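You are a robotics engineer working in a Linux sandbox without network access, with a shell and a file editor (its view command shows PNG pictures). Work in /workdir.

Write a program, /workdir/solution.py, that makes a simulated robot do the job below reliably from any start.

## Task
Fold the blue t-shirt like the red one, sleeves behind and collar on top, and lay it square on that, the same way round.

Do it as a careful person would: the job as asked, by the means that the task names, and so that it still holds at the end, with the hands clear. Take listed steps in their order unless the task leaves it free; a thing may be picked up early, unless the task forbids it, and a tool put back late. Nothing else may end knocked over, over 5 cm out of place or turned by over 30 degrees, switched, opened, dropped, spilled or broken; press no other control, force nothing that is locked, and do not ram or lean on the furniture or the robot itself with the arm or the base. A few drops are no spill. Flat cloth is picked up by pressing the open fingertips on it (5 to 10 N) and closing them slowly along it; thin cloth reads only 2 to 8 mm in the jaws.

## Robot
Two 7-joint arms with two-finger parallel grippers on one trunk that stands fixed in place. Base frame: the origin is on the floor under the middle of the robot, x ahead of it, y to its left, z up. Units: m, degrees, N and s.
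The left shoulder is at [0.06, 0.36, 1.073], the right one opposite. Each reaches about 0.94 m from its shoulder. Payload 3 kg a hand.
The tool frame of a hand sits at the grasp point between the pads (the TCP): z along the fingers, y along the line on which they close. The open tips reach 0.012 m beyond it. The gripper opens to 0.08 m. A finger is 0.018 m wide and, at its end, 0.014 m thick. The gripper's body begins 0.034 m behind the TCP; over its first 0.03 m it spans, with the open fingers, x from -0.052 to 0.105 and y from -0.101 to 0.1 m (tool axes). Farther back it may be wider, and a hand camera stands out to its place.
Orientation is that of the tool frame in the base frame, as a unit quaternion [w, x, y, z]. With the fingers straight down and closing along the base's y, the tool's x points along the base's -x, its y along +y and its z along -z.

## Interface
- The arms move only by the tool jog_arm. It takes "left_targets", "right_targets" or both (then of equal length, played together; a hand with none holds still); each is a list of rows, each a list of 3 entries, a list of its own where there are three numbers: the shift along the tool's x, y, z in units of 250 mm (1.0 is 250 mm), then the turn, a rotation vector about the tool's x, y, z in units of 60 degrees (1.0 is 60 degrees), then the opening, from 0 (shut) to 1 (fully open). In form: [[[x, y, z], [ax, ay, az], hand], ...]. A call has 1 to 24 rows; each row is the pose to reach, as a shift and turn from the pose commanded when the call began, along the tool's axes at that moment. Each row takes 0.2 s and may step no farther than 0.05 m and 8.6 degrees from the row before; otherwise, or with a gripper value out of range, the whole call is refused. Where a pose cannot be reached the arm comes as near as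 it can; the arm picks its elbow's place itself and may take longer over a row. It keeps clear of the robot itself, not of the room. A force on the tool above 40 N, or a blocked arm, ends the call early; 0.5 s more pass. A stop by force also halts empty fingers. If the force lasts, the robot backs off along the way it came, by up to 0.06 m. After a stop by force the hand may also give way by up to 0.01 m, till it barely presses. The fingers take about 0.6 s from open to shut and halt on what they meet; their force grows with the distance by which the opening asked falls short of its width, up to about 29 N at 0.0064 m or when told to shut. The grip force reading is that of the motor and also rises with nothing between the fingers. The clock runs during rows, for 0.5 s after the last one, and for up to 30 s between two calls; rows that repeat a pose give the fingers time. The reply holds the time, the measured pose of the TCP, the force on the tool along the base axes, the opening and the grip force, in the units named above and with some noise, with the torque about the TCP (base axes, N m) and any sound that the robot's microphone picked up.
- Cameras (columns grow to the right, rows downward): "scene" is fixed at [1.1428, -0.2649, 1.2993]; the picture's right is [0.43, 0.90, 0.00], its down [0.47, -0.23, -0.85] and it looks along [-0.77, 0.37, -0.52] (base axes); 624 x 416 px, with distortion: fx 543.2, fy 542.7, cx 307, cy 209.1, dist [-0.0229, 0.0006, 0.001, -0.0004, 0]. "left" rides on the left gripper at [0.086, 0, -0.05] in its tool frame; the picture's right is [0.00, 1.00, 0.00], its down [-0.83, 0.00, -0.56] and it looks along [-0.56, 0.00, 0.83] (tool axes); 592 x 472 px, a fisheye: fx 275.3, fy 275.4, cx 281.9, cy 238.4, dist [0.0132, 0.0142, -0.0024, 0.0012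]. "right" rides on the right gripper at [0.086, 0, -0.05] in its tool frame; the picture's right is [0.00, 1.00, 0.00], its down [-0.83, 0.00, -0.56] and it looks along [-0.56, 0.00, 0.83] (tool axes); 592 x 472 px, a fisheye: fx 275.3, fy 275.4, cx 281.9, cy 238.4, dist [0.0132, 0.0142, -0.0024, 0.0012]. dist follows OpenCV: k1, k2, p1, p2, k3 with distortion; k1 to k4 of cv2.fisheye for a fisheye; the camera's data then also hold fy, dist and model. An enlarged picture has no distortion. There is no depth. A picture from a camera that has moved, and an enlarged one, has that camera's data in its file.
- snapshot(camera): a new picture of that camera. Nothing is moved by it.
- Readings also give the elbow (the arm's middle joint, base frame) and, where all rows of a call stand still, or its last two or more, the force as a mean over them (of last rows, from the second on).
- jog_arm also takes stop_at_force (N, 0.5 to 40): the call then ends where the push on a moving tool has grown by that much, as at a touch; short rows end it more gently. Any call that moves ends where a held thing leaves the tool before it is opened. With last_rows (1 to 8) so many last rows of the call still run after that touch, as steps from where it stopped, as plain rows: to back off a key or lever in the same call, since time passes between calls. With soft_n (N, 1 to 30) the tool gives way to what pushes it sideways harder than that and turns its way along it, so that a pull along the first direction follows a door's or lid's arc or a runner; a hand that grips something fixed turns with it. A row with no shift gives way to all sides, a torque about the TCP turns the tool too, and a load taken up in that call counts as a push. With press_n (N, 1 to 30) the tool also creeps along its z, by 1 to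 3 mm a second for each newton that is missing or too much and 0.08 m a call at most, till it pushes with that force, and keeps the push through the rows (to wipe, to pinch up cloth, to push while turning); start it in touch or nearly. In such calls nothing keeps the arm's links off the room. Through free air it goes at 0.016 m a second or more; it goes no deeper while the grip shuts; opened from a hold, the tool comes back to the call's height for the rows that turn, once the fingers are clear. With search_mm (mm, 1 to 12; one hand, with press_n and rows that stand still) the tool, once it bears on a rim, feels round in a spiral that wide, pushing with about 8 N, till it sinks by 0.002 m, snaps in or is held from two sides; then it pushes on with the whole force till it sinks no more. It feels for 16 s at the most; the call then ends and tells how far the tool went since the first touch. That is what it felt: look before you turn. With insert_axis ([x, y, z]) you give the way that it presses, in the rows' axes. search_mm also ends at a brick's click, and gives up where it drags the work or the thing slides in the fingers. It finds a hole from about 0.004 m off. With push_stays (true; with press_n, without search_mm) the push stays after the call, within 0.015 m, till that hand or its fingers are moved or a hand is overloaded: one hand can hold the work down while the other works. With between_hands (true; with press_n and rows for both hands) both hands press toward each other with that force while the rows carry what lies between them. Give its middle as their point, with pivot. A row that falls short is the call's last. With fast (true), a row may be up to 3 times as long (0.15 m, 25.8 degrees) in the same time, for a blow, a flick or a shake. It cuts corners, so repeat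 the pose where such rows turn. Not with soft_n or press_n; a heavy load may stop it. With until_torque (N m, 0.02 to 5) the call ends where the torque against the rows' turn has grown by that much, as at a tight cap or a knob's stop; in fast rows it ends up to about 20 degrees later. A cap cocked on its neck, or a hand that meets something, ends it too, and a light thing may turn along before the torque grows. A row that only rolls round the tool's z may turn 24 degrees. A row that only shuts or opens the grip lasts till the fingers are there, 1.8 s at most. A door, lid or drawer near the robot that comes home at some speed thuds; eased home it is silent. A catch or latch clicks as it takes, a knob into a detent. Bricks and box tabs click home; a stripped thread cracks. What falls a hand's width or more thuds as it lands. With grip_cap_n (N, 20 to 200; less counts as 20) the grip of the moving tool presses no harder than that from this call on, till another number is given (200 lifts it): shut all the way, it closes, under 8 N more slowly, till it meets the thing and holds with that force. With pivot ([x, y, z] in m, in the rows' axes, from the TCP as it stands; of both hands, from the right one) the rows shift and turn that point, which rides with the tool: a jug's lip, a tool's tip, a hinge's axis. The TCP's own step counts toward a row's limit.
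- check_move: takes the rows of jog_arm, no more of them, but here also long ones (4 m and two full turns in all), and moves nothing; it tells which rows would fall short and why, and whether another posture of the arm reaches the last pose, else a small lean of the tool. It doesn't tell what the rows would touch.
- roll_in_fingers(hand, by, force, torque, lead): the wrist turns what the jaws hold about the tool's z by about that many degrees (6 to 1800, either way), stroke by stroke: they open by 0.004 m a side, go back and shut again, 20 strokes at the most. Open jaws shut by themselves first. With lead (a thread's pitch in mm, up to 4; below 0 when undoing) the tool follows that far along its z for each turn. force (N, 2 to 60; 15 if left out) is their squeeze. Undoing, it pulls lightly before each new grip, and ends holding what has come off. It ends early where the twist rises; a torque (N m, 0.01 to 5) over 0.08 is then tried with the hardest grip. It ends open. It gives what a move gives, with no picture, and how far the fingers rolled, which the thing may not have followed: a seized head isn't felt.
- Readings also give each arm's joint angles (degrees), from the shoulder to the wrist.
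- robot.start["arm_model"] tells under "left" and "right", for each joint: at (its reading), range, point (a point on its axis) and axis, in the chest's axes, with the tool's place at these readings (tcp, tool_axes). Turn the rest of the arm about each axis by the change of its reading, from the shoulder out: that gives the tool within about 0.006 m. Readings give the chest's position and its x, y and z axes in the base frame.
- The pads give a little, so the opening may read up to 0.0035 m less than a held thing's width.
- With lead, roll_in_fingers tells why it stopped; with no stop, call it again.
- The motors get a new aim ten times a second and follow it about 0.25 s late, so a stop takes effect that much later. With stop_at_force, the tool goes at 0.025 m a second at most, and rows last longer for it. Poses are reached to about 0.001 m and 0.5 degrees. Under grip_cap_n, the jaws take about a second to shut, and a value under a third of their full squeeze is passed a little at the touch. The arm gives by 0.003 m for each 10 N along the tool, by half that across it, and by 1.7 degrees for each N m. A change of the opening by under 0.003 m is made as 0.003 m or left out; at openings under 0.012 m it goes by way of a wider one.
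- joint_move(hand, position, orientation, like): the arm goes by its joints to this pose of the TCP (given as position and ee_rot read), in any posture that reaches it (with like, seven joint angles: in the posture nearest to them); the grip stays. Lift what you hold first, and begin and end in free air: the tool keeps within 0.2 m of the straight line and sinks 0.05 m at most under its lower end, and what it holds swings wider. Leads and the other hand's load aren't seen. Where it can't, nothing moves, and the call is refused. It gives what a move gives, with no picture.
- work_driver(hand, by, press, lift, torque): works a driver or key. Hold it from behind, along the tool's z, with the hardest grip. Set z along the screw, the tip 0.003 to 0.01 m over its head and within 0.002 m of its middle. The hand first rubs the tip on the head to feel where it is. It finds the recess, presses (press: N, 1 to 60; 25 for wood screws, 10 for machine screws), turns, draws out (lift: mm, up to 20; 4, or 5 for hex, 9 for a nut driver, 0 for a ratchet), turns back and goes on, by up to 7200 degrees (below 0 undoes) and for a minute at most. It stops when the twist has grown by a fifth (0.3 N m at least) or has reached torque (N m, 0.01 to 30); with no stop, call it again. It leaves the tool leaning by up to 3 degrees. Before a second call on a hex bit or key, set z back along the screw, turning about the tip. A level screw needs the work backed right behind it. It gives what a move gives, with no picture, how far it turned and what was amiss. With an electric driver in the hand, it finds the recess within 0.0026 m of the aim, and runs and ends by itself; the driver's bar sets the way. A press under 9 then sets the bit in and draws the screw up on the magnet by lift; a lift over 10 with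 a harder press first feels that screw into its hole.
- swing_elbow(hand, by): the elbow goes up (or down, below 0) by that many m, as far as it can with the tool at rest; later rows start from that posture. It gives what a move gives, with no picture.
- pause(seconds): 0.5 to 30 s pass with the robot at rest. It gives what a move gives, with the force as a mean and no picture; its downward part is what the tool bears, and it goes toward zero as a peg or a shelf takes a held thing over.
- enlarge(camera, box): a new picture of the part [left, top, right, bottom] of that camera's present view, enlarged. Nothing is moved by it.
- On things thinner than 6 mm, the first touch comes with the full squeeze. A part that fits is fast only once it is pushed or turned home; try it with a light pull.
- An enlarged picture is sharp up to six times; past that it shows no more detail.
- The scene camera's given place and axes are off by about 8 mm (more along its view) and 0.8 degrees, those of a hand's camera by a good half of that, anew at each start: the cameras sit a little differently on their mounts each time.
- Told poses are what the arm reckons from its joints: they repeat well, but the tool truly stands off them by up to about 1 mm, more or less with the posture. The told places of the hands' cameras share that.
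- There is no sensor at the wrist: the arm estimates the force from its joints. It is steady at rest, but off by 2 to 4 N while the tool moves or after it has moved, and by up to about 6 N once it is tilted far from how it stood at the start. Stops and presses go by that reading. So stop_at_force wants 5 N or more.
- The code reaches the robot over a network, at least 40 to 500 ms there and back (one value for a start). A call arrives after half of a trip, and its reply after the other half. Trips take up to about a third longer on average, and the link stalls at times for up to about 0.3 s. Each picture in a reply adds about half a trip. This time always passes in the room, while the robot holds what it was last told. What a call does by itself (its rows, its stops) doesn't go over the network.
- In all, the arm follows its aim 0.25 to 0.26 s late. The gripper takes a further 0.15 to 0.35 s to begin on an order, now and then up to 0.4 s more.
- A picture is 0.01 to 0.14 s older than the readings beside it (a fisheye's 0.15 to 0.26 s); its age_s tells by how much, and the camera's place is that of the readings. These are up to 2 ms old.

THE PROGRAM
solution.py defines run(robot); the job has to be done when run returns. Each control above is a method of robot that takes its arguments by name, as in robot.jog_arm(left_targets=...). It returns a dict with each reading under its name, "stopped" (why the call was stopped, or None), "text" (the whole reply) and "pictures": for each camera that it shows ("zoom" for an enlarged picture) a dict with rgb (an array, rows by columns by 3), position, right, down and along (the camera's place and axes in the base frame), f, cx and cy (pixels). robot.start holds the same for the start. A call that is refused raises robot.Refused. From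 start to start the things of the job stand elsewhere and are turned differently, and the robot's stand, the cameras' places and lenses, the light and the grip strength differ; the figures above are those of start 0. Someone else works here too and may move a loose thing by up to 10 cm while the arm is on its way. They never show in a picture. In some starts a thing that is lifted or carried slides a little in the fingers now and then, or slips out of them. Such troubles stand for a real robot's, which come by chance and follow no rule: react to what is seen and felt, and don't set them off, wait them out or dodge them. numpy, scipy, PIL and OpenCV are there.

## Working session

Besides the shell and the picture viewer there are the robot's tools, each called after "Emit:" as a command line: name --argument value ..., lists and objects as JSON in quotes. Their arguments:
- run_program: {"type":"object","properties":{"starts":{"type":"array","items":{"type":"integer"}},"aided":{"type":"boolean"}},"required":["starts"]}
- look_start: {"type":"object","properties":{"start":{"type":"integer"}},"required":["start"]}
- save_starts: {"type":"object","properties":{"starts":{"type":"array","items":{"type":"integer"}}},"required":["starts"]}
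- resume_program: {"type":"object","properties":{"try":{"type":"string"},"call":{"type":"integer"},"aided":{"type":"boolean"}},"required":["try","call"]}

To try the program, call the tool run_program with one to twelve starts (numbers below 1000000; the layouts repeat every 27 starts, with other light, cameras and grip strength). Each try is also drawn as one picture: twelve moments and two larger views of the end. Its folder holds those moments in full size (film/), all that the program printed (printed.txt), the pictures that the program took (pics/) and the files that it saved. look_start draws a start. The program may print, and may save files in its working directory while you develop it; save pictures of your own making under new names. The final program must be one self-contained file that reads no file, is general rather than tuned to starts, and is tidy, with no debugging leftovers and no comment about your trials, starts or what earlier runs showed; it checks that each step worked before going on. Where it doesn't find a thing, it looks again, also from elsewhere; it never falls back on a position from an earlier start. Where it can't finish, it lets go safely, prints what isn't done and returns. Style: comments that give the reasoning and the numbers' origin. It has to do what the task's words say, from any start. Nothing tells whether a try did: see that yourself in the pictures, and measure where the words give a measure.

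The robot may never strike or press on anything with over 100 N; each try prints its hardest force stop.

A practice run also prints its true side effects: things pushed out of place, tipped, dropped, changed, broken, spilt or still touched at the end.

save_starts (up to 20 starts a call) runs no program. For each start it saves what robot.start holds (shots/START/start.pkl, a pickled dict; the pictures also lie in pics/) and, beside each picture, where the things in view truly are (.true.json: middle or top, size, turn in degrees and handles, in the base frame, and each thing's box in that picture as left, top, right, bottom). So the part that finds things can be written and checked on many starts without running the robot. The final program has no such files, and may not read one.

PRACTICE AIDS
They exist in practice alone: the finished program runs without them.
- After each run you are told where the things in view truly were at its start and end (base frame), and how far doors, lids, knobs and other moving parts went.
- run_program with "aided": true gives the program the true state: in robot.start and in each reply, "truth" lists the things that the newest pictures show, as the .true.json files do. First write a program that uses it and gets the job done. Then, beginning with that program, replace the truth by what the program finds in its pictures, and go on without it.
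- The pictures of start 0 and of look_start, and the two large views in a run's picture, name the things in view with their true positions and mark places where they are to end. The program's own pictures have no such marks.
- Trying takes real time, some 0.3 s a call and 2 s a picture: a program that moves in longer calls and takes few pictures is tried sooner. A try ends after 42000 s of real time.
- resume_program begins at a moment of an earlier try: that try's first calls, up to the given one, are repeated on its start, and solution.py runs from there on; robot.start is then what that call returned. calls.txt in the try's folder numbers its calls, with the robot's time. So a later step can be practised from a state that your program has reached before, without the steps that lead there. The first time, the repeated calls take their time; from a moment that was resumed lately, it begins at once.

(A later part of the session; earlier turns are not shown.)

View /workdir/tmp/a.jpg

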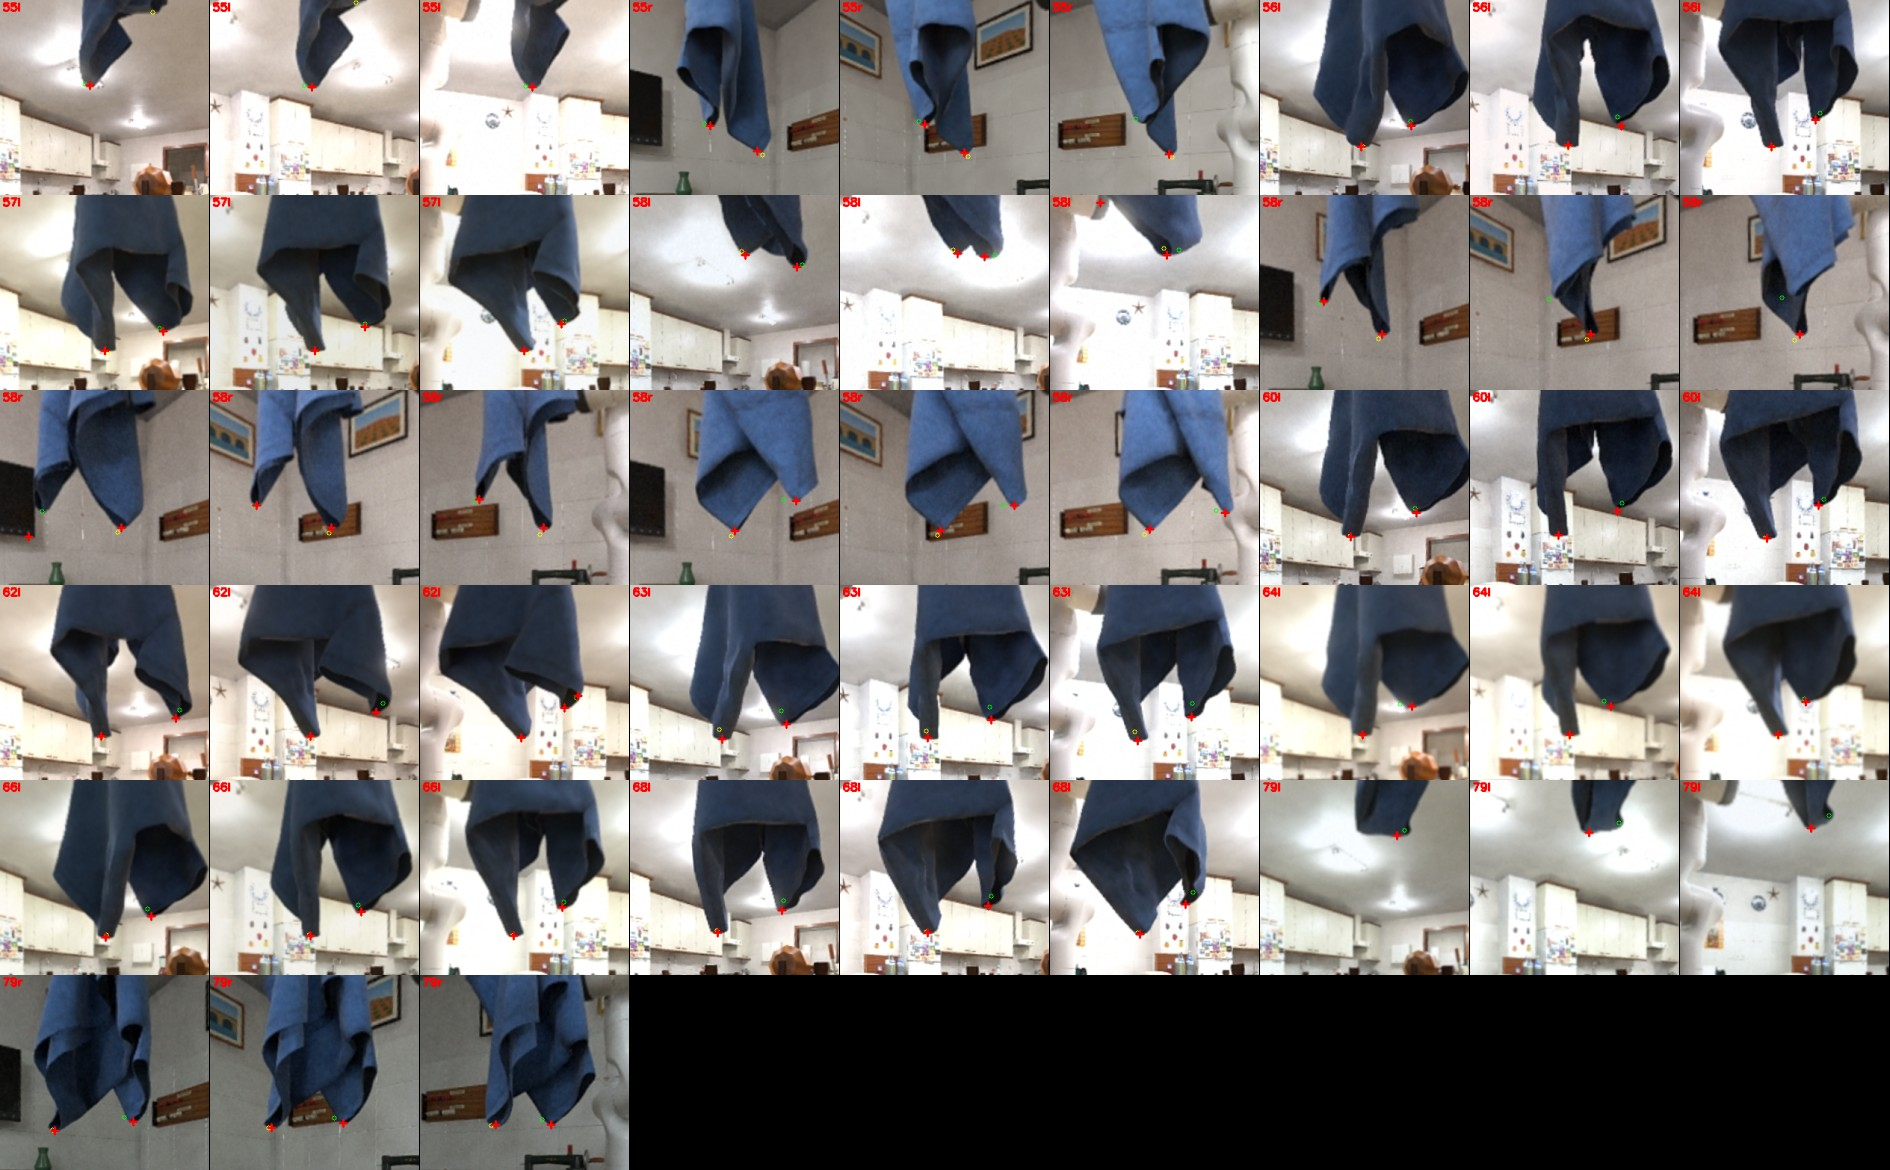

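```bash
cd /workdir && wc -l src/*.py && cat src/a_head.py src/b_vision.py
```

```text
   92 src/a_head.py
  402 src/b_vision.py
  127 src/c_arms.py
  191 src/d_plan.py
  410 src/e_steps.py
 1222 total
"""Fold the blue t-shirt like the red one and lay it on the pile.

Cloth slides on the table, so every fold is made in the air, by gravity:
  1. spread: take a cuff, find the other cuff on the hanging shirt, pull the
     two apart and lay the shirt down with its front up;
  2. halve: lift it by the line half way between collar and hem and lay it down
     doubled, collar half on top;
  3. stack: lift it by the line that becomes one side of the parcel, so that this
     side's sleeve falls behind, and lay it on the pile with a stroke out and back
     that leaves the other side and sleeve underneath.
Every stage is measured from above before the next one is begun.
Lengths are in m, angles in degrees, in the base frame unless said otherwise.
"""
from collections import namedtuple

import cv2
import numpy as np
from scipy.ndimage import gaussian_filter, maximum_filter
from scipy.signal import find_peaks
from scipy.spatial.transform import Rotation

HANDS = ('left', 'right')
OTHER = {'left': 'right', 'right': 'left'}
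SIGN = {'left': 1, 'right': -1}
SHOULDER = {h: np.array([0.06, 0.36 * SIGN[h], 1.073]) for h in HANDS}
TIP = 0.012            # the finger tips reach this far beyond the TCP
UP = np.array([0.0, 0.0, 1.0])

# The shirt, measured lying flat.
BODY = 0.315           # width
CUFF = 0.092           # length of a sleeve's open end
SPAN = 0.48            # between the sleeves' tips
DISC = 0.077           # diameter of the orange print on the centre line of the front
CREASE = 0.048         # half way from collar to hem lies this far below the print's middle
NECK = 0.104           # the collar's seam dips to this far above the print's middle
LAYER = 0.005          # one layer holds the pressing tips this far off the table


class Failed(Exception):
    """A step did not do what it should; the message says what."""


class FaceDown(Failed):
    """The spread shirt shows its back."""


class Moved(Failed):
    """The shirt is no longer where it was seen; a new look is enough."""


# ---------------------------------------------------------------- plane geometry

def unit(angle):
    return np.array([np.cos(np.radians(angle)), np.sin(np.radians(angle))])


def bearing(v):
    return float(np.degrees(np.arctan2(v[1], v[0])))


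def wrap(angle, about=0.0):
    return (angle - about + 180) % 360 - 180 + about


def at(xy, z):
    return np.array([xy[0], xy[1], z])


class Frame(namedtuple('Frame', 'origin angle')):
    """Axes on the table. On a shirt, 'ahead' is towards the collar."""

    def axes(self):
        return np.array([unit(self.angle), unit(self.angle + 90)])

    def world(self, ahead_left):
        return self.origin + np.asarray(ahead_left, float) @ self.axes()

    def local(self, xy):
        return (np.asarray(xy)[..., :2] - self.origin) @ self.axes().T

    def moved(self, ahead, left=0.0, turn=0.0):
        return Frame(self.world((ahead, left)), self.angle + turn)


class Slab(namedtuple('Slab', 'frame half top')):
    """A level rectangle: the table top or the top of the pile."""

    def outside(self, xy, corner=0.0):
        """Distance from the outline (its corners rounded by a radius), below zero within it."""
        d = np.abs(self.frame.local(xy)) - self.half + corner
        return np.linalg.norm(np.maximum(d, 0), axis=-1) + np.minimum(d.max(-1), 0) - corner


# ---------------------------------------------------------------- pictures

def project(pic, points):
    """Pixel columns and rows of points, and whether the camera has them in free view."""
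    d = points - pic['position']
    x, y, z = d @ pic['right'], d @ pic['down'], d @ pic['along']
    k = pic['dist']
    if pic.get('model') == 'fisheye':
        r = np.hypot(x, y) + 1e-9
        t = np.arctan2(r, z)
        seen = t < 1.02                       # the lens's image circle
        g = t * (1 + k[0] * t**2 + k[1] * t**4 + k[2] * t**6 + k[3] * t**8) / r
        u, v = x * g, y * g
    else:
        u, v = x / np.maximum(z, 0.02), y / np.maximum(z, 0.02)
        r2 = u * u + v * v
        seen = (z > 0.02) & (r2 < 1.2)
        g = 1 + k[0] * r2 + k[1] * r2**2 + k[4] * r2**3
        u, v = (u * g + 2 * k[2] * u * v + k[3] * (r2 + 2 * u * u),
                v * g + k[2] * (r2 + 2 * v * v) + 2 * k[3] * u * v)
    col, row = pic['cx'] + pic['f'] * u, pic['cy'] + pic.get('fy', pic['f']) * v
    rows, cols = pic['rgb'].shape[:2]
    seen &= (col > 0) & (col < cols - 1) & (row > 0) & (row < rows - 1)
    if 'tool' in pic:
        # Where does the line of sight cross the plane of the fingers' near faces?
        tcp, rot, width = pic['tool']
        eye, ray = (pic['position'] - tcp) @ rot, d @ rot
        s = (0.012 - eye[0]) / np.minimum(ray[..., 0], -1e-6)
        side, depth = np.abs(eye[1] + s * ray[..., 1]), eye[2] + s * ray[..., 2]
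        seen &= (depth > -0.02) & ~((depth < TIP + 0.008) & (side > width / 2 - 0.012))
    return col, row, seen


def sample(pic, points):
    """The picture's colours at a grid of points; black where they can't be seen."""
    col, row, seen = project(pic, points)
    rgb = cv2.remap(pic['rgb'], col.astype('f4'), row.astype('f4'), cv2.INTER_LINEAR)
    rgb[~seen] = 0
    return rgb, seen


def channels(rgb):
    # Ratios of channels hold in any light; the 8 keeps dark grain from making colours.
    return np.moveaxis(rgb.astype('f4') + 8, -1, 0)


def is_blue(rgb):
    r, g, b = channels(rgb)
    return (b > 1.25 * r) & (b > 1.05 * g)


def is_red(rgb):
    r, g, b = channels(rgb)
    return (r > 1.5 * g) & (b > 0.75 * g)


def disc_kernel(radius):
    return cv2.getStructuringElement(cv2.MORPH_ELLIPSE, (2 * radius + 1,) * 2)


def main_blob(mask, close=2):
    """The largest patch of a mask with its holes filled, and its outline."""
    mask = cv2.morphologyEx(mask.astype('u1'), cv2.MORPH_CLOSE, disc_kernel(close))
    mask = cv2.morphologyEx(mask, cv2.MORPH_OPEN, disc_kernel(1))
    outlines, _ = cv2.findContours(mask, cv2.RETR_EXTERNAL, cv2.CHAIN_APPROX_NONE)
    if not outlines:
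        raise Failed('the shirt is not in the picture')
    outline = max(outlines, key=cv2.contourArea)
    blob = cv2.drawContours(np.zeros_like(mask), [outline], -1, 1, -1)
    return blob > 0, outline[:, 0]


class TopView:
    """A picture redrawn as a map of the level plane at height z around a frame."""

    def __init__(self, pic, frame, z, half, step=0.001):
        self.frame, self.step = frame, step
        ticks = np.arange(-half, half, step)
        self.local = np.stack(np.meshgrid(ticks, ticks), -1)
        self.xy = frame.world(self.local)
        self.rgb, self.seen = sample(pic, np.dstack([self.xy, np.full(self.xy.shape[:2], z)]))

    def blob(self, mask):
        """The main patch of a mask, and its outline in the base frame."""
        blob, outline = main_blob(mask)
        return blob, self.xy[outline[:, 1], outline[:, 0]]

    def area(self, mask):
        return mask.sum() * self.step**2


def locate(pics, colour, heights, near=None):
    """The hand-sized patch of a colour on which two or more cameras agree, or None."""
    best, place = 0.25, None
    for z in heights:
        views = [TopView(p, Frame(np.array([0.6, 0.0]), 0), z, 0.9, 0.01) for p in pics]
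        votes = sum(colour(v.rgb) * 1.0 for v in views)
        against = sum((v.seen & ~colour(v.rgb)) * 1.0 for v in views)
        score = cv2.GaussianBlur(np.clip(votes - 1, 0, 2) - 0.5 * (votes > 0) * (against > 0), (0, 0), 6)
        xy = views[0].xy
        if near is not None:
            score *= np.linalg.norm(xy - near[:2], axis=-1) < 0.55
        i = np.unravel_index(score.argmax(), score.shape)
        if score[i] > best:
            best, place = score[i], at(xy[i], z)
    return place


def best_rectangle(score):
    """Angle, centre and half sides (in cells) of the rectangle round the middle with the highest sum."""
    mid, best = len(score) // 2, None
    for angle in np.arange(-45, 45, 1.0):
        turned = cv2.warpAffine(score, cv2.getRotationMatrix2D((mid, mid), angle, 1), score.shape)
        lo, hi = np.full(2, mid - 15), np.full(2, mid + 15)
        for axis in (0, 1) * 3:               # move each pair of sides to its best place in turn
            band = turned[lo[1]:hi[1]].sum(0) if axis == 0 else turned[:, lo[0]:hi[0]].sum(1)
            total = np.r_[0, np.cumsum(band)]
            lo[axis], hi[axis] = total[:mid].argmin(), mid + total[mid:].argmax()
        value = total[hi[1]] - total[lo[1]]
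        if best is None or value > best[0]:
            best = value, angle, (lo + hi - 1) / 2 - mid, (hi - lo) / 2
    return best[1:]


def find_table(pics, z, things):
    """The table top: a rectangle round the things, coloured unlike what lies beyond it.

    Floor and wood are alike, and differ from camera to camera, so each picture's own colours
    within and beyond the rectangle are counted, and the rectangle is fitted to them anew.
    """
    frame, step = Frame(np.mean(things, 0), 0), 0.005
    views = [TopView(p, frame, z, 0.9, step) for p in pics]
    xy = views[0].xy
    near = np.min([np.linalg.norm(xy - t, axis=-1) for t in things], 0)
    within, beyond = near < 0.2, near > 0.5
    for _ in range(4):
        score = np.full(near.shape, -0.05, 'f4')
        for view in views:
            cloth = cv2.dilate((is_red(view.rgb) | is_blue(view.rgb)).astype('u1'), disc_kernel(5)) > 0
            cloth &= near < 0.22
            seen = (cv2.erode(view.seen.astype('u1'), disc_kernel(2)) > 0) & ~cloth
            r, g, b = np.log(channels(cv2.blur(view.rgb, (3, 3))))
            tone = np.clip(np.dstack([(r - g) * 50 + 8, (g - b) * 25 + 8, g * 8 - 16]), 0, 31).astype(int)
            odds = []
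            for part in (within, beyond):
                counts = np.histogramdd(tone[part & seen], [np.arange(33)] * 3)[0]
                counts = gaussian_filter(counts, (0.7, 0.7, 1.5)) / max(counts.sum(), 1)
                odds.append(np.log(counts[tuple(np.moveaxis(tone, -1, 0))] + 1e-4))
            score += seen * np.clip(odds[0] - odds[1] - 0.5, -1.5, 1) + 0.5 * cloth
        angle, centre, half = best_rectangle(score)
        table = Slab(Frame(frame.origin, angle).moved(*centre * step), half * step, z)
        within, beyond = table.outside(xy) < -0.02, table.outside(xy) > 0.02
    return table._replace(half=table.half - 0.006)             # its rim shows too


def edge_line(outline, frame, side, start, end):
    """Offset (at ahead = 0) and slope of a shape's left (+1) or right (-1) edge over a stretch."""
    p = frame.local(outline)
    cuts = np.arange(start, end, 0.004)
    rim = [(a, side * (side * p[m, 1]).max()) for a in cuts if (m := np.abs(p[:, 0] - a) < 0.002).any()]
    if len(rim) < 0.7 * len(cuts):
        raise Failed('an edge of the shirt is missing')
    a, b = np.array(rim).T
    i, j = np.triu_indices(len(a), len(a) // 4)
    slope = np.median((b[j] - b[i]) / (a[j] - a[i]))     # medians pass over folds and sleeves
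    return float(np.median(b - slope * a)), float(slope)


def find_pile(pic, near, top):
    """The red shirt's rectangle, 'ahead' towards its collar."""
    # Its edges are rounded: the outline lies 15 mm below the top.
    view = TopView(pic, Frame(near[:2], 0), top - 0.015, 0.24)
    blob, outline = view.blob(is_red(view.rgb))
    centre, size, angle = cv2.minAreaRect(outline.astype('f4'))
    if not 0.14 < min(size) <= max(size) < 0.3 or view.area(blob) < 0.8 * size[0] * size[1]:
        raise Failed('the red shirt is not in full view')
    frame = Frame(np.array(centre), angle + 90 * (size[1] > size[0]))
    # The fold is a full straight edge; of the collar only two points reach the rectangle's end.
    ahead = frame.local(view.xy[blob])[:, 0]
    if (ahead > max(size) / 2 - 0.015).sum() > (ahead < 0.015 - max(size) / 2).sum():
        frame = frame.moved(0, turn=180)
    (left, a), (right, b) = (edge_line(outline, frame, s, -0.08, 0.08) for s in (1, -1))
    frame = frame.moved(0, (left + right) / 2, np.degrees((a + b) / 2))
    return Slab(frame._replace(angle=wrap(frame.angle)), np.array([max(size), left - right]) / 2, top)


def shirt_shape(view):
    """The blue shirt with its print: mask, outline, and the print's middle or None."""
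    blue = is_blue(view.rgb)
    r, g, b = channels(view.rgb)
    # The print is much more saturated than wood, and lies within the shirt's hull.
    hull = cv2.convexHull(main_blob(blue, 4)[1])
    within = cv2.fillConvexPoly(np.zeros(blue.shape, 'u1'), hull, 1) > 0
    around = view.seen & ~within & ~is_red(view.rgb)
    orange = within & (r > 1.05 * g) & (b / r < 0.72 * np.median((b / r)[around]))
    orange = cv2.morphologyEx(orange.astype('u1'), cv2.MORPH_OPEN, disc_kernel(3)) > 0
    leaf = within & (g > 1.1 * r)
    blob, outline = view.blob(blue | leaf | (cv2.dilate(orange.astype('u1'), disc_kernel(4)) > 0) & within)
    if view.area(orange) < 0.3 * np.pi / 4 * DISC**2:
        return blob, outline, None
    return blob, outline, fit_disc(view, orange)


def fit_disc(view, orange):
    """Middle of the print, of which a part may be folded away."""
    rim = view.blob(orange)[1]
    centre = rim.mean(0)
    for tolerance in (0.02, 0.01, 0.006, 0.004, 0.004):
        d = rim - centre
        r = np.linalg.norm(d, axis=1)
        on = r > np.percentile(r, 75) - tolerance      # a cut-off side lies inside the circle
        # The last row holds the radius loosely to the known one.
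        terms = np.r_[np.c_[d[on] / r[on, None], np.ones(on.sum())], [[0, 0, 4]]]
        centre = centre + np.linalg.lstsq(terms, np.r_[r[on], 4 * DISC / 2], rcond=None)[0][:2]
    return centre


def find_corners(outline):
    """Corners of a lying shirt as (misfit, tip, direction into the cloth), likely cuff tips first."""
    if cv2.contourArea(outline.astype('f4'), True) < 0:
        outline = outline[::-1]
    arm = 16                                  # outline points lie about 1 mm apart
    back, on = outline - np.roll(outline, arm, 0), np.roll(outline, -arm, 0) - outline
    turn = wrap(np.degrees(np.arctan2(on[:, 1], on[:, 0]) - np.arctan2(back[:, 1], back[:, 0])))
    turn = gaussian_filter(turn, 1.5, mode='wrap')
    corners = np.flatnonzero((turn > 45) & (turn == maximum_filter(turn, 2 * arm, mode='wrap')))
    middle = outline.mean(0)
    reach = np.linalg.norm(outline - middle, axis=1)
    found = []
    for n, i in enumerate(corners):
        # A cuff is a straight edge of known length between two square corners.
        # The sleeve slants down, so its tip is the corner farther from the middle.
        misfit = 8 - 10 * reach[i]
        for j, way in ((corners[(n + 1) % len(corners)], 1), (corners[n - 1], -1)):
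            if reach[j] < reach[i]:
                edge = outline[(i + way * np.arange(way * (j - i) % len(outline))) % len(outline)]
                chord = outline[j] - outline[i]
                bulge = np.abs((edge - outline[i]) @ unit(bearing(chord) + 90)).max()
                misfit = min(misfit, abs(np.linalg.norm(chord) - CUFF) / 0.01 + bulge / 0.005
                             + (abs(turn[i] - 85) + abs(turn[j] - 85)) / 45)
        found.append((misfit, outline[i], bearing(on[i] - back[i])))
    return sorted(found, key=lambda corner: corner[0])


def measure_spread(pic, guess, table):
    """Frame of the shirt lying front up, its origin half way from collar to hem, and its outline."""
    view = TopView(pic, guess, table.top + LAYER, 0.34)
    _, outline, disc = shirt_shape(view)
    if disc is None:
        raise FaceDown('the front of the shirt does not show')
    # The side seams run straight from the armpits, just below the print, to the table's edge.
    frame = Frame(disc, guess.angle)
    sides = []
    for side in (1, -1):
        ends = [e for e in np.arange(-0.09, -0.16, -0.005)
                if table.outside(frame.world((e, side * BODY / 2))) < 0]
        sides.append(edge_line(outline, frame, side, min(ends, default=-0.09), -0.03))
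    (left, a), (right, b) = sides
    width = left - right - CREASE * (a - b)
    if abs(width - BODY) > 0.03 or abs(left + right) / 2 > 0.025 or abs(a - b) > 0.25:
        raise Failed('the spread shirt does not lie flat')
    return frame.moved(0, (left + right) / 4, np.degrees((a + b) / 2)).moved(-CREASE), outline


def find_neck(view, blob, guess):
    """Lowest point of the collar's seam, a dark arc, within 0.05 of a guess.

    The view must have the shirt's axes and a step of 1 mm.
    """
    shade = cv2.GaussianBlur(np.log(view.rgb.astype('f4').sum(-1) + 24), (0, 0), 1.2)
    groove = np.minimum(cv2.morphologyEx(shade, cv2.MORPH_BLACKHAT, disc_kernel(5)), 0.08)
    groove *= cv2.erode(blob.astype('u1'), disc_kernel(3))
    arc = np.zeros((141, 141), 'f4')          # the lowest 40 mm of the seam, which is 100 mm wide there
    cv2.ellipse(arc, (70 + 72, 70), (72, 56), 0, 117, 243, 1.0, 2)
    arc = cv2.GaussianBlur(arc, (0, 0), 1.5) - cv2.GaussianBlur(arc, (0, 0), 7)
    match = cv2.filter2D(groove, -1, arc / np.abs(arc).sum())
    match *= np.linalg.norm(view.xy - guess, axis=-1) < 0.05
    if match.max() < 0.009:                   # the seam gives about 0.02
        raise Failed('the collar does not show')
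    return view.xy[np.unravel_index(match.argmax(), match.shape)]


def measure_halved(pic, guess, table):
    """Frame of the doubled shirt, its origin in the middle of the fold, its length and outline."""
    view = TopView(pic, guess, table.top + 2 * LAYER, 0.36)
    blob, outline, disc = shirt_shape(view)
    if disc is None:
        raise Failed('the front of the doubled shirt does not show')
    back, slope = edge_line(outline, Frame(disc, guess.angle + 90), 1, -0.13, 0.13)
    frame = Frame(disc, guess.angle).moved(-back, 0, np.degrees(slope))
    neck = frame.local(find_neck(view, blob, frame.world((back + NECK, 0))))
    rim = frame.local(outline)
    length = rim[np.abs(rim[:, 1]) < 0.1, 0].max()
    widths = [edge_line(outline, frame, side, 0.02, 0.14)[0] for side in (1, -1)]
    print(f'doubled: {length:.3f} long, fold {back:.3f} below the print, collar at {neck.round(3)}')
    if abs(back - CREASE) > 0.016 or length > 0.25 or abs(neck[1]) > 0.022 or np.abs(widths).min() < 0.125:
        raise Failed('the doubled shirt is askew')
    # The top half's centre line runs through print and collar; go half way from the fold's normal to it.
    return frame.moved(0, 0, np.degrees(neck[1] / NECK) / 2), length, outline


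def measure_parcel(pic, pile):
    """How far the parcel is from neat: the worst of its faults, as a share of what the task allows."""
    view = TopView(pic, pile.frame, pile.top + 0.02, 0.3)
    blob, outline, _ = shirt_shape(view)
    neck = pile.frame.local(find_neck(view, blob, pile.frame.world((pile.half[0] - 0.07, 0))))
    rim = pile.frame.local(outline)
    low, high = rim.min(0), rim.max(0)
    edges = np.r_[low + pile.half, high - pile.half]
    size = high - low - 2 * pile.half
    # Whatever reaches beyond the straight run of a side or of the fold sticks out.
    out = []
    for turn, axis in ((0, 0), (180, 0), (90, 1)):
        frame = pile.frame.moved(0, 0, turn)
        offset, slope = edge_line(outline, frame, 1, 0.03 - pile.half[axis], pile.half[axis] - 0.03)
        p = frame.local(outline)
        out.append((p[:, 1] - offset - slope * p[:, 0]).max())
    filled = view.area(blob) / np.prod(high - low)
    off_centre = neck[1] - (low[1] + high[1]) / 2
    print(f'parcel: edges off by {edges.round(3)}, size by {size.round(3)}, collar by {off_centre:.3f},'
          f' sticks out by {max(out):.3f}, fills {filled:.2f} of its rectangle')
    return max(np.abs(np.r_[edges, size, off_centre]).max() / 0.025, max(out) / 0.015, (1 - filled) / 0.22)


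def lies_as_before(pic, outline, z, spot, radius):
    """Whether the shirt around a spot still has the outline that was measured."""
    view = TopView(pic, Frame(spot, 0), z, radius, 0.002)
    cells = np.round((outline - view.xy[0, 0]) / view.step).astype('i4')
    was = cv2.fillPoly(np.zeros(view.seen.shape, 'u1'), [cells], 1)
    now = is_blue(view.rgb)
    gone = view.seen & ~now & (cv2.erode(was, disc_kernel(6)) > 0)
    come = now & (cv2.dilate(was, disc_kernel(6)) == 0)
    # The print isn't blue: allow for its area where the view is large enough to hold it.
    allowed = 0.04 * view.area(view.seen)
    return view.area(come) < allowed and view.area(gone) < allowed + 1.3 * DISC**2 * (radius > 0.1)


def track_pile(pics, pile):
    """The pile's place from pictures in which the hanging shirt hides part of it."""
    def fit(turn):
        views = [TopView(p, pile.frame.moved(0, 0, turn), pile.top - 0.015, 0.3, 0.003) for p in pics]
        # Red counts for the pile and bright table against it; cloth and shade tell nothing.
        score = sum(is_red(v.rgb) * 1.0 - (v.seen & ~is_red(v.rgb) & (v.rgb[..., 0] > 1.1 * v.rgb[..., 2]))
                    for v in views)
        box = tuple(int(n) | 1 for n in 2 * pile.half / 0.003)
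        sums = cv2.blur(score.astype('f4'), box)
        i = np.unravel_index(sums.argmax(), sums.shape)
        return sums[i], turn, views[0].xy[i], sums[len(sums) // 2, len(sums) // 2]
    best, turn, centre, _ = max((fit(t) for t in range(-24, 25, 2)), key=lambda f: f[0])
    if np.linalg.norm(centre - pile.frame.origin) < 0.018 or fit(0)[3] > 0.85 * best or best < 0.3:
        return pile
    print('the pile has been moved')
    return pile._replace(frame=Frame(centre, pile.frame.angle + turn))


def lowest_tips(pic, hook):
    """The tips along the lower edge of a shirt that hangs from a point.

    They are given on the upright plane through that point which faces the camera.
    """
    across = at(unit(bearing(hook - pic['position']) + 90), 0)
    lateral, drop = np.arange(-0.2, 0.2, 0.002), np.arange(0.08, 0.6, 0.002)
    rgb, seen = sample(pic, hook + lateral[None, :, None] * across - drop[:, None, None] * UP)
    r, g, b = channels(rgb)
    # Seen from below against the lit room, the cloth is dark and at most grey; dark wood is reddish.
    room = seen & (g > np.percentile(g[seen], 50)) & (g < 255)
    dark = seen & (r < 0.5 * np.percentile(r[seen], 75))
    blob, _ = main_blob(dark & (b / r > 0.93 * np.median((b / r)[room])), close=1)
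    depth = np.where(blob, drop[:, None], 0).max(0)
    peaks, _ = find_peaks(gaussian_filter(depth, 0.7), height=0.2, prominence=0.005)
    tips = []
    for i in peaks:
        near = (np.abs(lateral - lateral[i]) < 0.014) & (np.abs(depth - depth[i]) < 0.004)
        tips.append(hook + lateral[near].mean() * across - depth[near].max() * UP)
    return tips


def crossing(rays, hook):
    """The point nearest to lines of sight (eye, point); one line alone gives its point nearest the plumb line."""
    terms = [0.05 * np.eye(3)[:2]]
    values = [0.05 * hook[:2]]
    for eye, point in rays:
        d = (point - eye) / np.linalg.norm(point - eye)
        terms.append(np.eye(3) - np.outer(d, d))
        values.append(terms[-1] @ eye)
    return np.linalg.lstsq(np.vstack(terms), np.concatenate(values), rcond=None)[0]


def hanging_tips(pics, hook):
    """The lowest tip of the hanging shirt and, if it hangs by a sleeve, the other sleeve's tip (or None).

    From a sleeve's tip it is 0.51 to the far corner of the hem, which hangs lowest, and 0.48 to the other sleeve's.
    """
    lowest, sleeve = [], []
    for pic in pics:
        tips = sorted(lowest_tips(pic, hook), key=lambda tip: tip[2])
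        lowest += [(pic['position'], tip) for tip in tips[:1]]
        sleeve += [(pic['position'], tip) for tip in tips[1:2] if abs(np.linalg.norm(tip - hook) - SPAN) < 0.03]
    if not lowest:
        raise Failed('the hanging shirt does not show')
    return crossing(lowest, hook), crossing(sleeve, hook) if sleeve else None
```

```bash
cd /workdir && cat src/c_arms.py src/d_plan.py
```

```text
# ---------------------------------------------------------------- the arms

# A hand points down, its camera looking towards 'yaw'. 'lean' swings the finger tips towards
# that heading, about the line on which the jaws close; 'roll' swings them to its left.
Pose = namedtuple('Pose', 'p yaw lean roll grip')
DOWN = np.diag([-1.0, 1.0, -1.0])
CAMERA = np.array([0.086, 0.0, -0.05])
# Finger tips and the lower corners of the gripper's body and camera, in the tool's axes.
HULL = np.array([[x, s * y, z] for s in (1, -1) for x, y, z in
                 ((0, 0.03, TIP), (-0.035, 0.1, -0.036), (0.035, 0.1, -0.036), (0.105, 0.03, -0.034))])
LONGEST, SHORTEST = 0.695, 0.30        # shoulder to wrist: the elbow's range, with a little to spare
WRIST_RANGE = 150                      # the last joint turns 166 degrees either way


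def orient(yaw, lean=0.0, roll=0.0):
    angles = np.stack(np.broadcast_arrays(yaw, roll, -np.asarray(lean)), -1)
    return Rotation.from_euler('ZXY', angles, degrees=True).as_matrix() @ DOWN


def easy_yaw(hand, p):
    """The heading at which the last joint stands in the middle of its range."""
    return bearing(p[:2] - SHOULDER[hand][:2]) - 45 * SIGN[hand]


def arm_shape(hand, p, fingers):
    """The arm's stretch, and centres of balls that cover it, for directions of the fingers."""
    last = p - 0.207 * fingers                # lengths from robot.start['arm_model']
    out = last - SHOULDER[hand]
    out = out - (out * fingers).sum(-1, keepdims=True) * fingers
    wrist = last - 0.088 * out / np.linalg.norm(out, axis=-1, keepdims=True)
    back = SHOULDER[hand] + 0.25 * UP - wrist          # the elbow is carried high
    back /= np.linalg.norm(back, axis=-1, keepdims=True)
    balls = [p - 0.08 * fingers, last, wrist, wrist + 0.12 * back, wrist + 0.26 * back,
             np.broadcast_to(SHOULDER[hand], wrist.shape)]
    return np.linalg.norm(wrist - SHOULDER[hand], axis=-1), np.stack(balls, -2)


BALL_RADII = np.array([0.057, 0.058, 0.06, 0.08, 0.07, 0.11])


def strain(hand, p, yaw, stretch):
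    """Cost of a posture: nothing in comfort, 2 and more for a pose that won't be reached."""
    twist = np.abs(wrap(yaw - easy_yaw(hand, p)))
    return (200 * np.maximum(stretch - LONGEST, 0) + 50 * np.maximum(SHORTEST - stretch, 0)
            + np.maximum(twist - WRIST_RANGE + 10, 0) / 6)


class Arms:
    """Moves in the base frame, each made as one call so that cloth is carried smoothly."""

    def __init__(self, robot):
        self.robot, self.reply = robot, robot.start
        self.grip = {h: min(1.0, self.width(h) / 0.08) for h in HANDS}

    def position(self, hand):
        return np.array(self.reply[hand + '_position'])

    def rotation(self, hand):
        w, x, y, z = self.reply[hand + '_ee_rot']
        return Rotation.from_quat([x, y, z, w]).as_matrix()

    def width(self, hand):
        return self.reply[hand + '_width']

    def pose(self, hand):
        yaw, roll, pitch = Rotation.from_matrix(self.rotation(hand) @ DOWN).as_euler('ZXY', degrees=True)
        return Pose(self.position(hand), yaw, -pitch, roll, self.grip[hand])

    def picture(self, camera):
        pic = dict(self.robot.snapshot(camera=camera)['pictures'][camera])
        if camera in HANDS:
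            pic['tool'] = self.position(camera), self.rotation(camera), self.width(camera)
        return pic

    def pause(self, seconds):
        self.reply = self.robot.pause(seconds=seconds)

    def play(self, rows, **options):
        """One jog_arm call; rows holds for each hand a list of (position, rotation, grip)."""
        for hand, path in rows.items():
            p0, rot0 = self.position(hand), self.rotation(hand)
            options[hand + '_targets'] = [
                [((p - p0) @ rot0 / 0.25).tolist(),
                 (Rotation.from_matrix(rot0.T @ rot).as_rotvec(degrees=True) / 60).tolist(), float(grip)]
                for p, rot, grip in path]
            self.grip[hand] = path[-1][2]
        try:
            self.reply = self.robot.jog_arm(**options)
        except self.robot.Refused as refusal:
            raise Failed(f'a move was refused: {refusal}')

    def stay(self, grips, **options):
        """Rows that keep the pose and work the jaws: a list of openings for each hand."""
        self.play({h: [(self.position(h), self.rotation(h), g) for g in gs] for h, gs in grips.items()},
                  **options)

    def move(self, stations, step=0.045, turn=7.0, ease=False, slack=0.02):
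        """Go through stations ({hand: Pose}; the same hands in each) at about a step a row."""
        hands = list(stations[0])
        tracks = {}
        for h in hands:
            poses = [self.pose(h)] + [s[h] for s in stations]
            # Headings are taken within the wrist's range, so that it never turns the wrong way round.
            tracks[h] = np.array([[*q.p, wrap(q.yaw, easy_yaw(h, q.p)), q.lean, q.roll, q.grip] for q in poses])
        legs = np.max([np.linalg.norm(np.diff(t[:, k:k + 3], axis=0), axis=1) / size
                       for t in tracks.values() for k, size in ((0, step), (3, turn))], 0)
        marks = np.r_[0, np.cumsum(legs + 1e-3)]
        ramp = 6 if ease else 1
        pace = np.convolve(np.ones(min(int(np.ceil(marks[-1])), 25 - ramp)), np.ones(ramp))
        times = np.cumsum(pace) / pace.sum() * marks[-1]
        rows, fast = {}, False
        for h, track in tracks.items():
            t = np.array([np.interp(np.r_[0, times], marks, column) for column in track.T]).T
            rots = orient(t[:, 3], t[:, 4], t[:, 5])
            turns = Rotation.from_matrix(rots[:-1].transpose(0, 2, 1) @ rots[1:]).magnitude()
            fast |= np.linalg.norm(np.diff(t[:, :3], axis=0), axis=1).max() > 0.049 or turns.max() > 0.148
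            grips = track[np.clip(np.searchsorted(marks, times - 1e-9), 1, len(marks) - 1), 6]
            rows[h] = list(zip(t[1:, :3], rots[1:], grips))
        self.play(rows, **({'fast': True} if fast else {}))
        for h in hands:
            p, rot, _ = rows[h][-1]
            miss = np.linalg.norm(self.position(h) - p)
            miss += 0.1 * Rotation.from_matrix(rot.T @ self.rotation(h)).magnitude()
            if miss > slack:
                raise Failed(f'the {h} hand fell short by {miss:.3f} ({self.reply["stopped"]})')


# ---------------------------------------------------------------- planning

# A stroke lays held cloth down. Its rows: how far the hands are from their last place, along the way
# in which the cloth is to lie; the TCP's height; how far the finger tips are tilted that way.
# Spreading: the hem hangs beyond the table's edge and the body is drawn up over it, or else the
# hem is set down first and the rest is drawn out of it.
SPREAD_OVER_EDGE = [(-0.25, 0.40, 0), (-0.26, 0.18, 0), (-0.24, 0.14, 0), (-0.13, 0.09, 15), (0, 0.07, 25),
                    (0, 0.047, 25)]
SPREAD_ON_TOP = [(-0.28, 0.40, 0), (-0.28, 0.24, 0), (-0.25, 0.20, 0), (-0.13, 0.10, 15), (0, 0.07, 25),
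                 (0, 0.047, 25)]
# Halving: collar and hem hang 0.22 below the hands, touch down together, and the hands go back by as much.
HALVE = [(0.24, 0.29, 30), (0.235, 0.222, 30), (0.075, 0.087, 25), (0, 0.027, 25)]
# Stacking: the far sleeve touches down, the hands lay the far side out to the pile's far edge, then
# turn back over it. Going a little past that edge makes up for the cloth that the bend takes up.
STACK = [(0.038, 0.37, 0), (0.038, 0.335, 0), (0.128, 0.25, 0), (0.188, 0.19, 0), (0.158, 0.155, 10),
         (0.068, 0.075, 30), (0, 0.024, 30)]
HALF_HOLD = 0.137      # for halving, the hands are this far from the centre line: 0.02 within the seams
SIDE_HOLD = 0.094      # for stacking, this far: half the pile's width
END_HOLDS = 0.018, 0.183   # and this far from the fold: both ends of that line, which reaches 0.205
FEASIBLE = 3.0         # the cost above which a pose is taken to be out of reach

LEANS, TILTS = (a.ravel() for a in np.meshgrid([-28, -21, -14, -7, 0, 5, 10, 14], np.arange(-50, 51, 5)))
WRISTS = {h: orient(0, LEANS, SIGN[h] * TILTS) for h in HANDS}


class Planner:
    """Chooses where on the table each stage is done, and the hands' poses for it."""

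    def __init__(self, table, pile):
        self.table, self.pile = table, pile

    def postures(self, hand, p, yaw, lean, tilt, pinch):
        """The 25 cheapest ways for a hand to be at p: costs, poses and balls."""
        pick = np.flatnonzero(TILTS == 0) if pinch else np.arange(len(TILTS))    # both tips must press
        rots = Rotation.from_euler('z', yaw, degrees=True).as_matrix() @ WRISTS[hand][pick]
        hull = p + (HULL[np.arange(len(HULL)) % 4 > 0] if pinch else HULL) @ rots.transpose(0, 2, 1)
        ground = np.where(self.pile.outside(hull) < 0.01, self.pile.top, self.table.top)
        lift = np.maximum(ground + 0.002 - hull[..., 2], 0).max(1)
        places = p + lift[:, None] * UP * (not pinch)
        stretch, balls = arm_shape(hand, places, rots[:, :, 2])
        cost = (np.hypot(LEANS[pick] - lean, TILTS[pick] - tilt) / 80 + lift / (0.002 if pinch else 0.06)
                + strain(hand, p, yaw, stretch))
        best = np.argsort(cost)[:25]
        poses = [Pose(places[i], yaw, LEANS[pick[i]], SIGN[hand] * TILTS[pick[i]], 0.0) for i in best]
        return cost[best], poses, balls[best]

    def pair(self, ends, z, tilt=0.0, pinch=False):
        """Cost and poses for the hands at two points (left, right), facing each other.

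        So turned, their jaws close across the line between them and their cameras are outside.
        """
        yaw, span = bearing(ends[0] - ends[1]), np.linalg.norm(ends[0] - ends[1])
        lean = 10 if span < 0.2 else 0        # leaning apart gives the wrists room
        (cl, pl, bl), (cr, pr, br) = (self.postures(h, at(end, z), yaw + 90 + 90 * SIGN[h], lean, tilt, pinch)
                                      for h, end in zip(HANDS, ends))
        gaps = np.linalg.norm(bl[:, None, :, None] - br[None, :, None], axis=-1) - BALL_RADII - BALL_RADII[:, None]
        cost = cl[:, None] + cr + 60 * np.maximum(0.04 - gaps.min((2, 3)), 0)
        i, j = np.unravel_index(cost.argmin(), cost.shape)
        return cost[i, j], {'left': pl[i], 'right': pr[j]}

    def stroke(self, rows, ends, way, floor):
        """Worst cost and stations of a stroke that ends with the hands at two points."""
        sense = np.sign(way @ unit(bearing(ends[0] - ends[1]) - 90))
        pairs = [self.pair(ends + offset * way, floor + height, sense * tilt) for offset, height, tilt in rows]
        costs = [cost for cost, _ in pairs]
        return (max(costs) + costs[-1]) / 2, [station for _, station in pairs]

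    def carry(self, start, goal, z):
        """Stations that take a held line from two points to two others, level and at its length."""
        angles = [wrap(bearing(e[0] - e[1]), 90) for e in (start, goal)]
        span = np.linalg.norm(goal[0] - goal[1])
        stations = []
        for f in np.linspace(0, 1, 3 + int(abs(angles[1] - angles[0]) / 25))[:-1]:
            half = unit(angles[0] + f * (angles[1] - angles[0])) * span / 2
            stations.append(self.pair((1 - f) * start.mean(0) + f * goal.mean(0) + [half, -half], z)[1])
        return stations

    def spreading(self, frame, span):
        over_edge = (self.table.outside(frame.world([(-0.235, 0.16), (-0.235, -0.16)])) > 0).all()
        return self.stroke(SPREAD_OVER_EDGE if over_edge else SPREAD_ON_TOP,
                           frame.world([(0, span / 2), (0, -span / 2)]), unit(frame.angle), self.table.top)

    def halving(self, frame):
        ends = frame.world([(0.005, HALF_HOLD + 0.002), (0.005, -HALF_HOLD - 0.002)])
        return self.stroke(HALVE, ends, unit(frame.angle), self.table.top)

    def pinching(self, ends, layers=1):
        return self.pair(ends, self.table.top + TIP + layers * LAYER, pinch=True)

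    def stacking(self, side, order, length=0.229):
        # The held edge bulges 6 mm beyond the hands; the fold at the end swells by as much.
        along = (END_HOLDS + np.array([-0.0015, 0.0015]) - length / 2 + 0.004)[::order]
        ends = self.pile.frame.world([(a, side * (SIDE_HOLD - 0.006)) for a in along])
        return self.stroke(STACK, ends, -side * unit(self.pile.frame.angle + 90), self.pile.top)

    def stacking_costs(self):
        """For each choice of the held side (+1: the shirt's left in its frame) and of the hands' order."""
        return {(side, order): self.stacking(side, order)[0] for side in (1, -1) for order in (1, -1)}

    def side_hold(self, frame, stacking_costs):
        """The cheapest way to take the doubled shirt and stack it: cost, side, order, the two points."""
        ways = []
        for (side, order), cost in stacking_costs.items():
            if cost < min(stacking_costs.values()) + 1.5:
                ends = frame.world([(a, side * SIDE_HOLD) for a in END_HOLDS[::order]])
                ways.append((cost + self.pinching(ends, 2)[0], side, order, ends))
        return min(ways, key=lambda way: way[0])

    def search(self, rough, exact):
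        """The best frame on the table: all are weighed roughly, the most promising exactly."""
        grid = [np.arange(-h, h, 0.015) for h in self.table.half]
        origins = self.table.frame.world(np.stack(np.meshgrid(*grid), -1).reshape(-1, 2))
        angles = [a for a in wrap(self.table.frame.angle + np.arange(0, 360, 7.5)) if abs(a) < 95]
        costs = np.array([rough(lambda points, a=a: origins[:, None] + Frame(0, a).world(points)) for a in angles])
        lying, reaching = costs[:, 0], costs[:, 1]
        found = []
        for n in np.argsort(lying + reaching, axis=None)[:400]:
            i, j = np.unravel_index(n, lying.shape)
            frame = Frame(origins[j], angles[i])
            found.append((lying[i, j] + exact(frame), frame))
        return min(found, key=lambda f: f[0])

    def hindrance(self, points, off_table, on_pile):
        """Cost of cloth at these points, by the metre that it lies off the table or too near the pile."""
        return (off_table * np.maximum(self.table.outside(points, corner=0.08) + 0.015, 0).max(1)
                + on_pile * np.maximum(0.02 - self.pile.outside(points), 0).max(1))

    def far_off(self, ends, easy):
        """Rough cost of the hands' (left, right) distance from their shoulders."""
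        reach = np.linalg.norm(ends - [SHOULDER[h][:2] for h in HANDS], axis=-1)
        return (8 * np.maximum(reach - easy, 0) + 8 * np.maximum(0.38 - reach, 0)).sum(1)

    def in_the_room(self, points):
        """Cost of hands that leave the table, except towards the robot: other furniture may be there."""
        out = self.table.outside(points)
        away = self.table.outside(1.1 * points) > out
        return (30 * np.maximum(out - 0.02, 0) * away + 30 * np.maximum(0.27 - points[..., 0], 0)).max(1)

    def place_to_spread(self):
        """Where the line between the sleeves' tips is to come down."""
        def rough(world):
            over = self.table.outside(world([(-0.235, 0.16), (-0.235, -0.16)]))
            lying = (self.hindrance(world(patch(-0.15, 0, 0.16)), 60, 60)
                     + self.hindrance(world(patch(-0.06, 0.01, 0.235)), 5, 10)
                     + self.hindrance(world(patch(-0.3, -0.15, 0.16)), 0, 10)
                     + 0.5 * (over.min(1) < 0) + 3 * np.ptp(np.maximum(over, -0.08), axis=1)
                     + 10 * np.maximum(over.max(1) - 0.05, 0)
                     + self.in_the_room(world(patch(-0.27, 0, 0.22))))
            return lying, (self.far_off(world([(0, 0.22), (0, -0.22)]), 0.8)
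                           + self.far_off(world([(-0.27, 0.22), (-0.27, -0.22)]), 0.8)
                           + 2 * self.far_off(world([(-0.1, HALF_HOLD), (-0.1, -HALF_HOLD)]), 0.76))

        def exact(frame):
            # The shirt comes to rest within about 0.02 of its place, and must be in reach there.
            return self.spreading(frame, 0.445)[0] + max(
                self.pinching(frame.world([(-0.09, s + HALF_HOLD), (-0.09, s - HALF_HOLD)]))[0]
                for s in (0.012, -0.012))
        return self.search(rough, exact)

    def place_to_halve(self):
        """Where the middle of the fold is to come down."""
        stacking_costs = self.stacking_costs()

        def rough(world):
            lying = (self.hindrance(world(patch(0, 0.23, 0.16)), 60, 60)
                     + self.hindrance(world(patch(0.04, 0.25, 0.21)), 10, 40))
            holds = [self.far_off(world([(a, side * SIDE_HOLD) for a in END_HOLDS[::order]]), 0.73) + cost
                     for (side, order), cost in stacking_costs.items()]
            return lying, self.far_off(world([(0.24, HALF_HOLD), (0.24, -HALF_HOLD)]), 0.8) + np.min(holds, 0)

        def exact(frame):
            return (self.halving(frame)[0] + self.side_hold(frame.moved(0.01), stacking_costs)[0]
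                    + abs(wrap(frame.angle - self.pile.frame.angle)) / 300)
        return self.search(rough, exact)


def bare_spot(table, things):
    """A place on the table, in easy reach, well clear of its edges and of the things."""
    grid = np.stack(np.meshgrid(*[np.arange(-h, h, 0.02) for h in table.half]), -1).reshape(-1, 2)
    xy = table.frame.world(grid)
    room = np.min([-table.outside(xy, 0.08)] + [np.linalg.norm(xy - t, axis=1) - 0.15 for t in things], 0)
    reach = np.min([np.linalg.norm(xy - SHOULDER[h][:2], axis=1) for h in HANDS], 0)
    return xy[np.argmax(np.minimum(room, 0.1) - np.maximum(np.abs(reach - 0.55) - 0.17, 0) - 0.01 * reach)]


def patch(back, front, half_width):
    """Points on the outline of a stretch of the shirt, no more than 0.06 apart."""
    return [(a, y) for a in np.linspace(back, front, 5) for y in np.linspace(-half_width, half_width, 9)
            if a in (back, front) or abs(y) == half_width]
```

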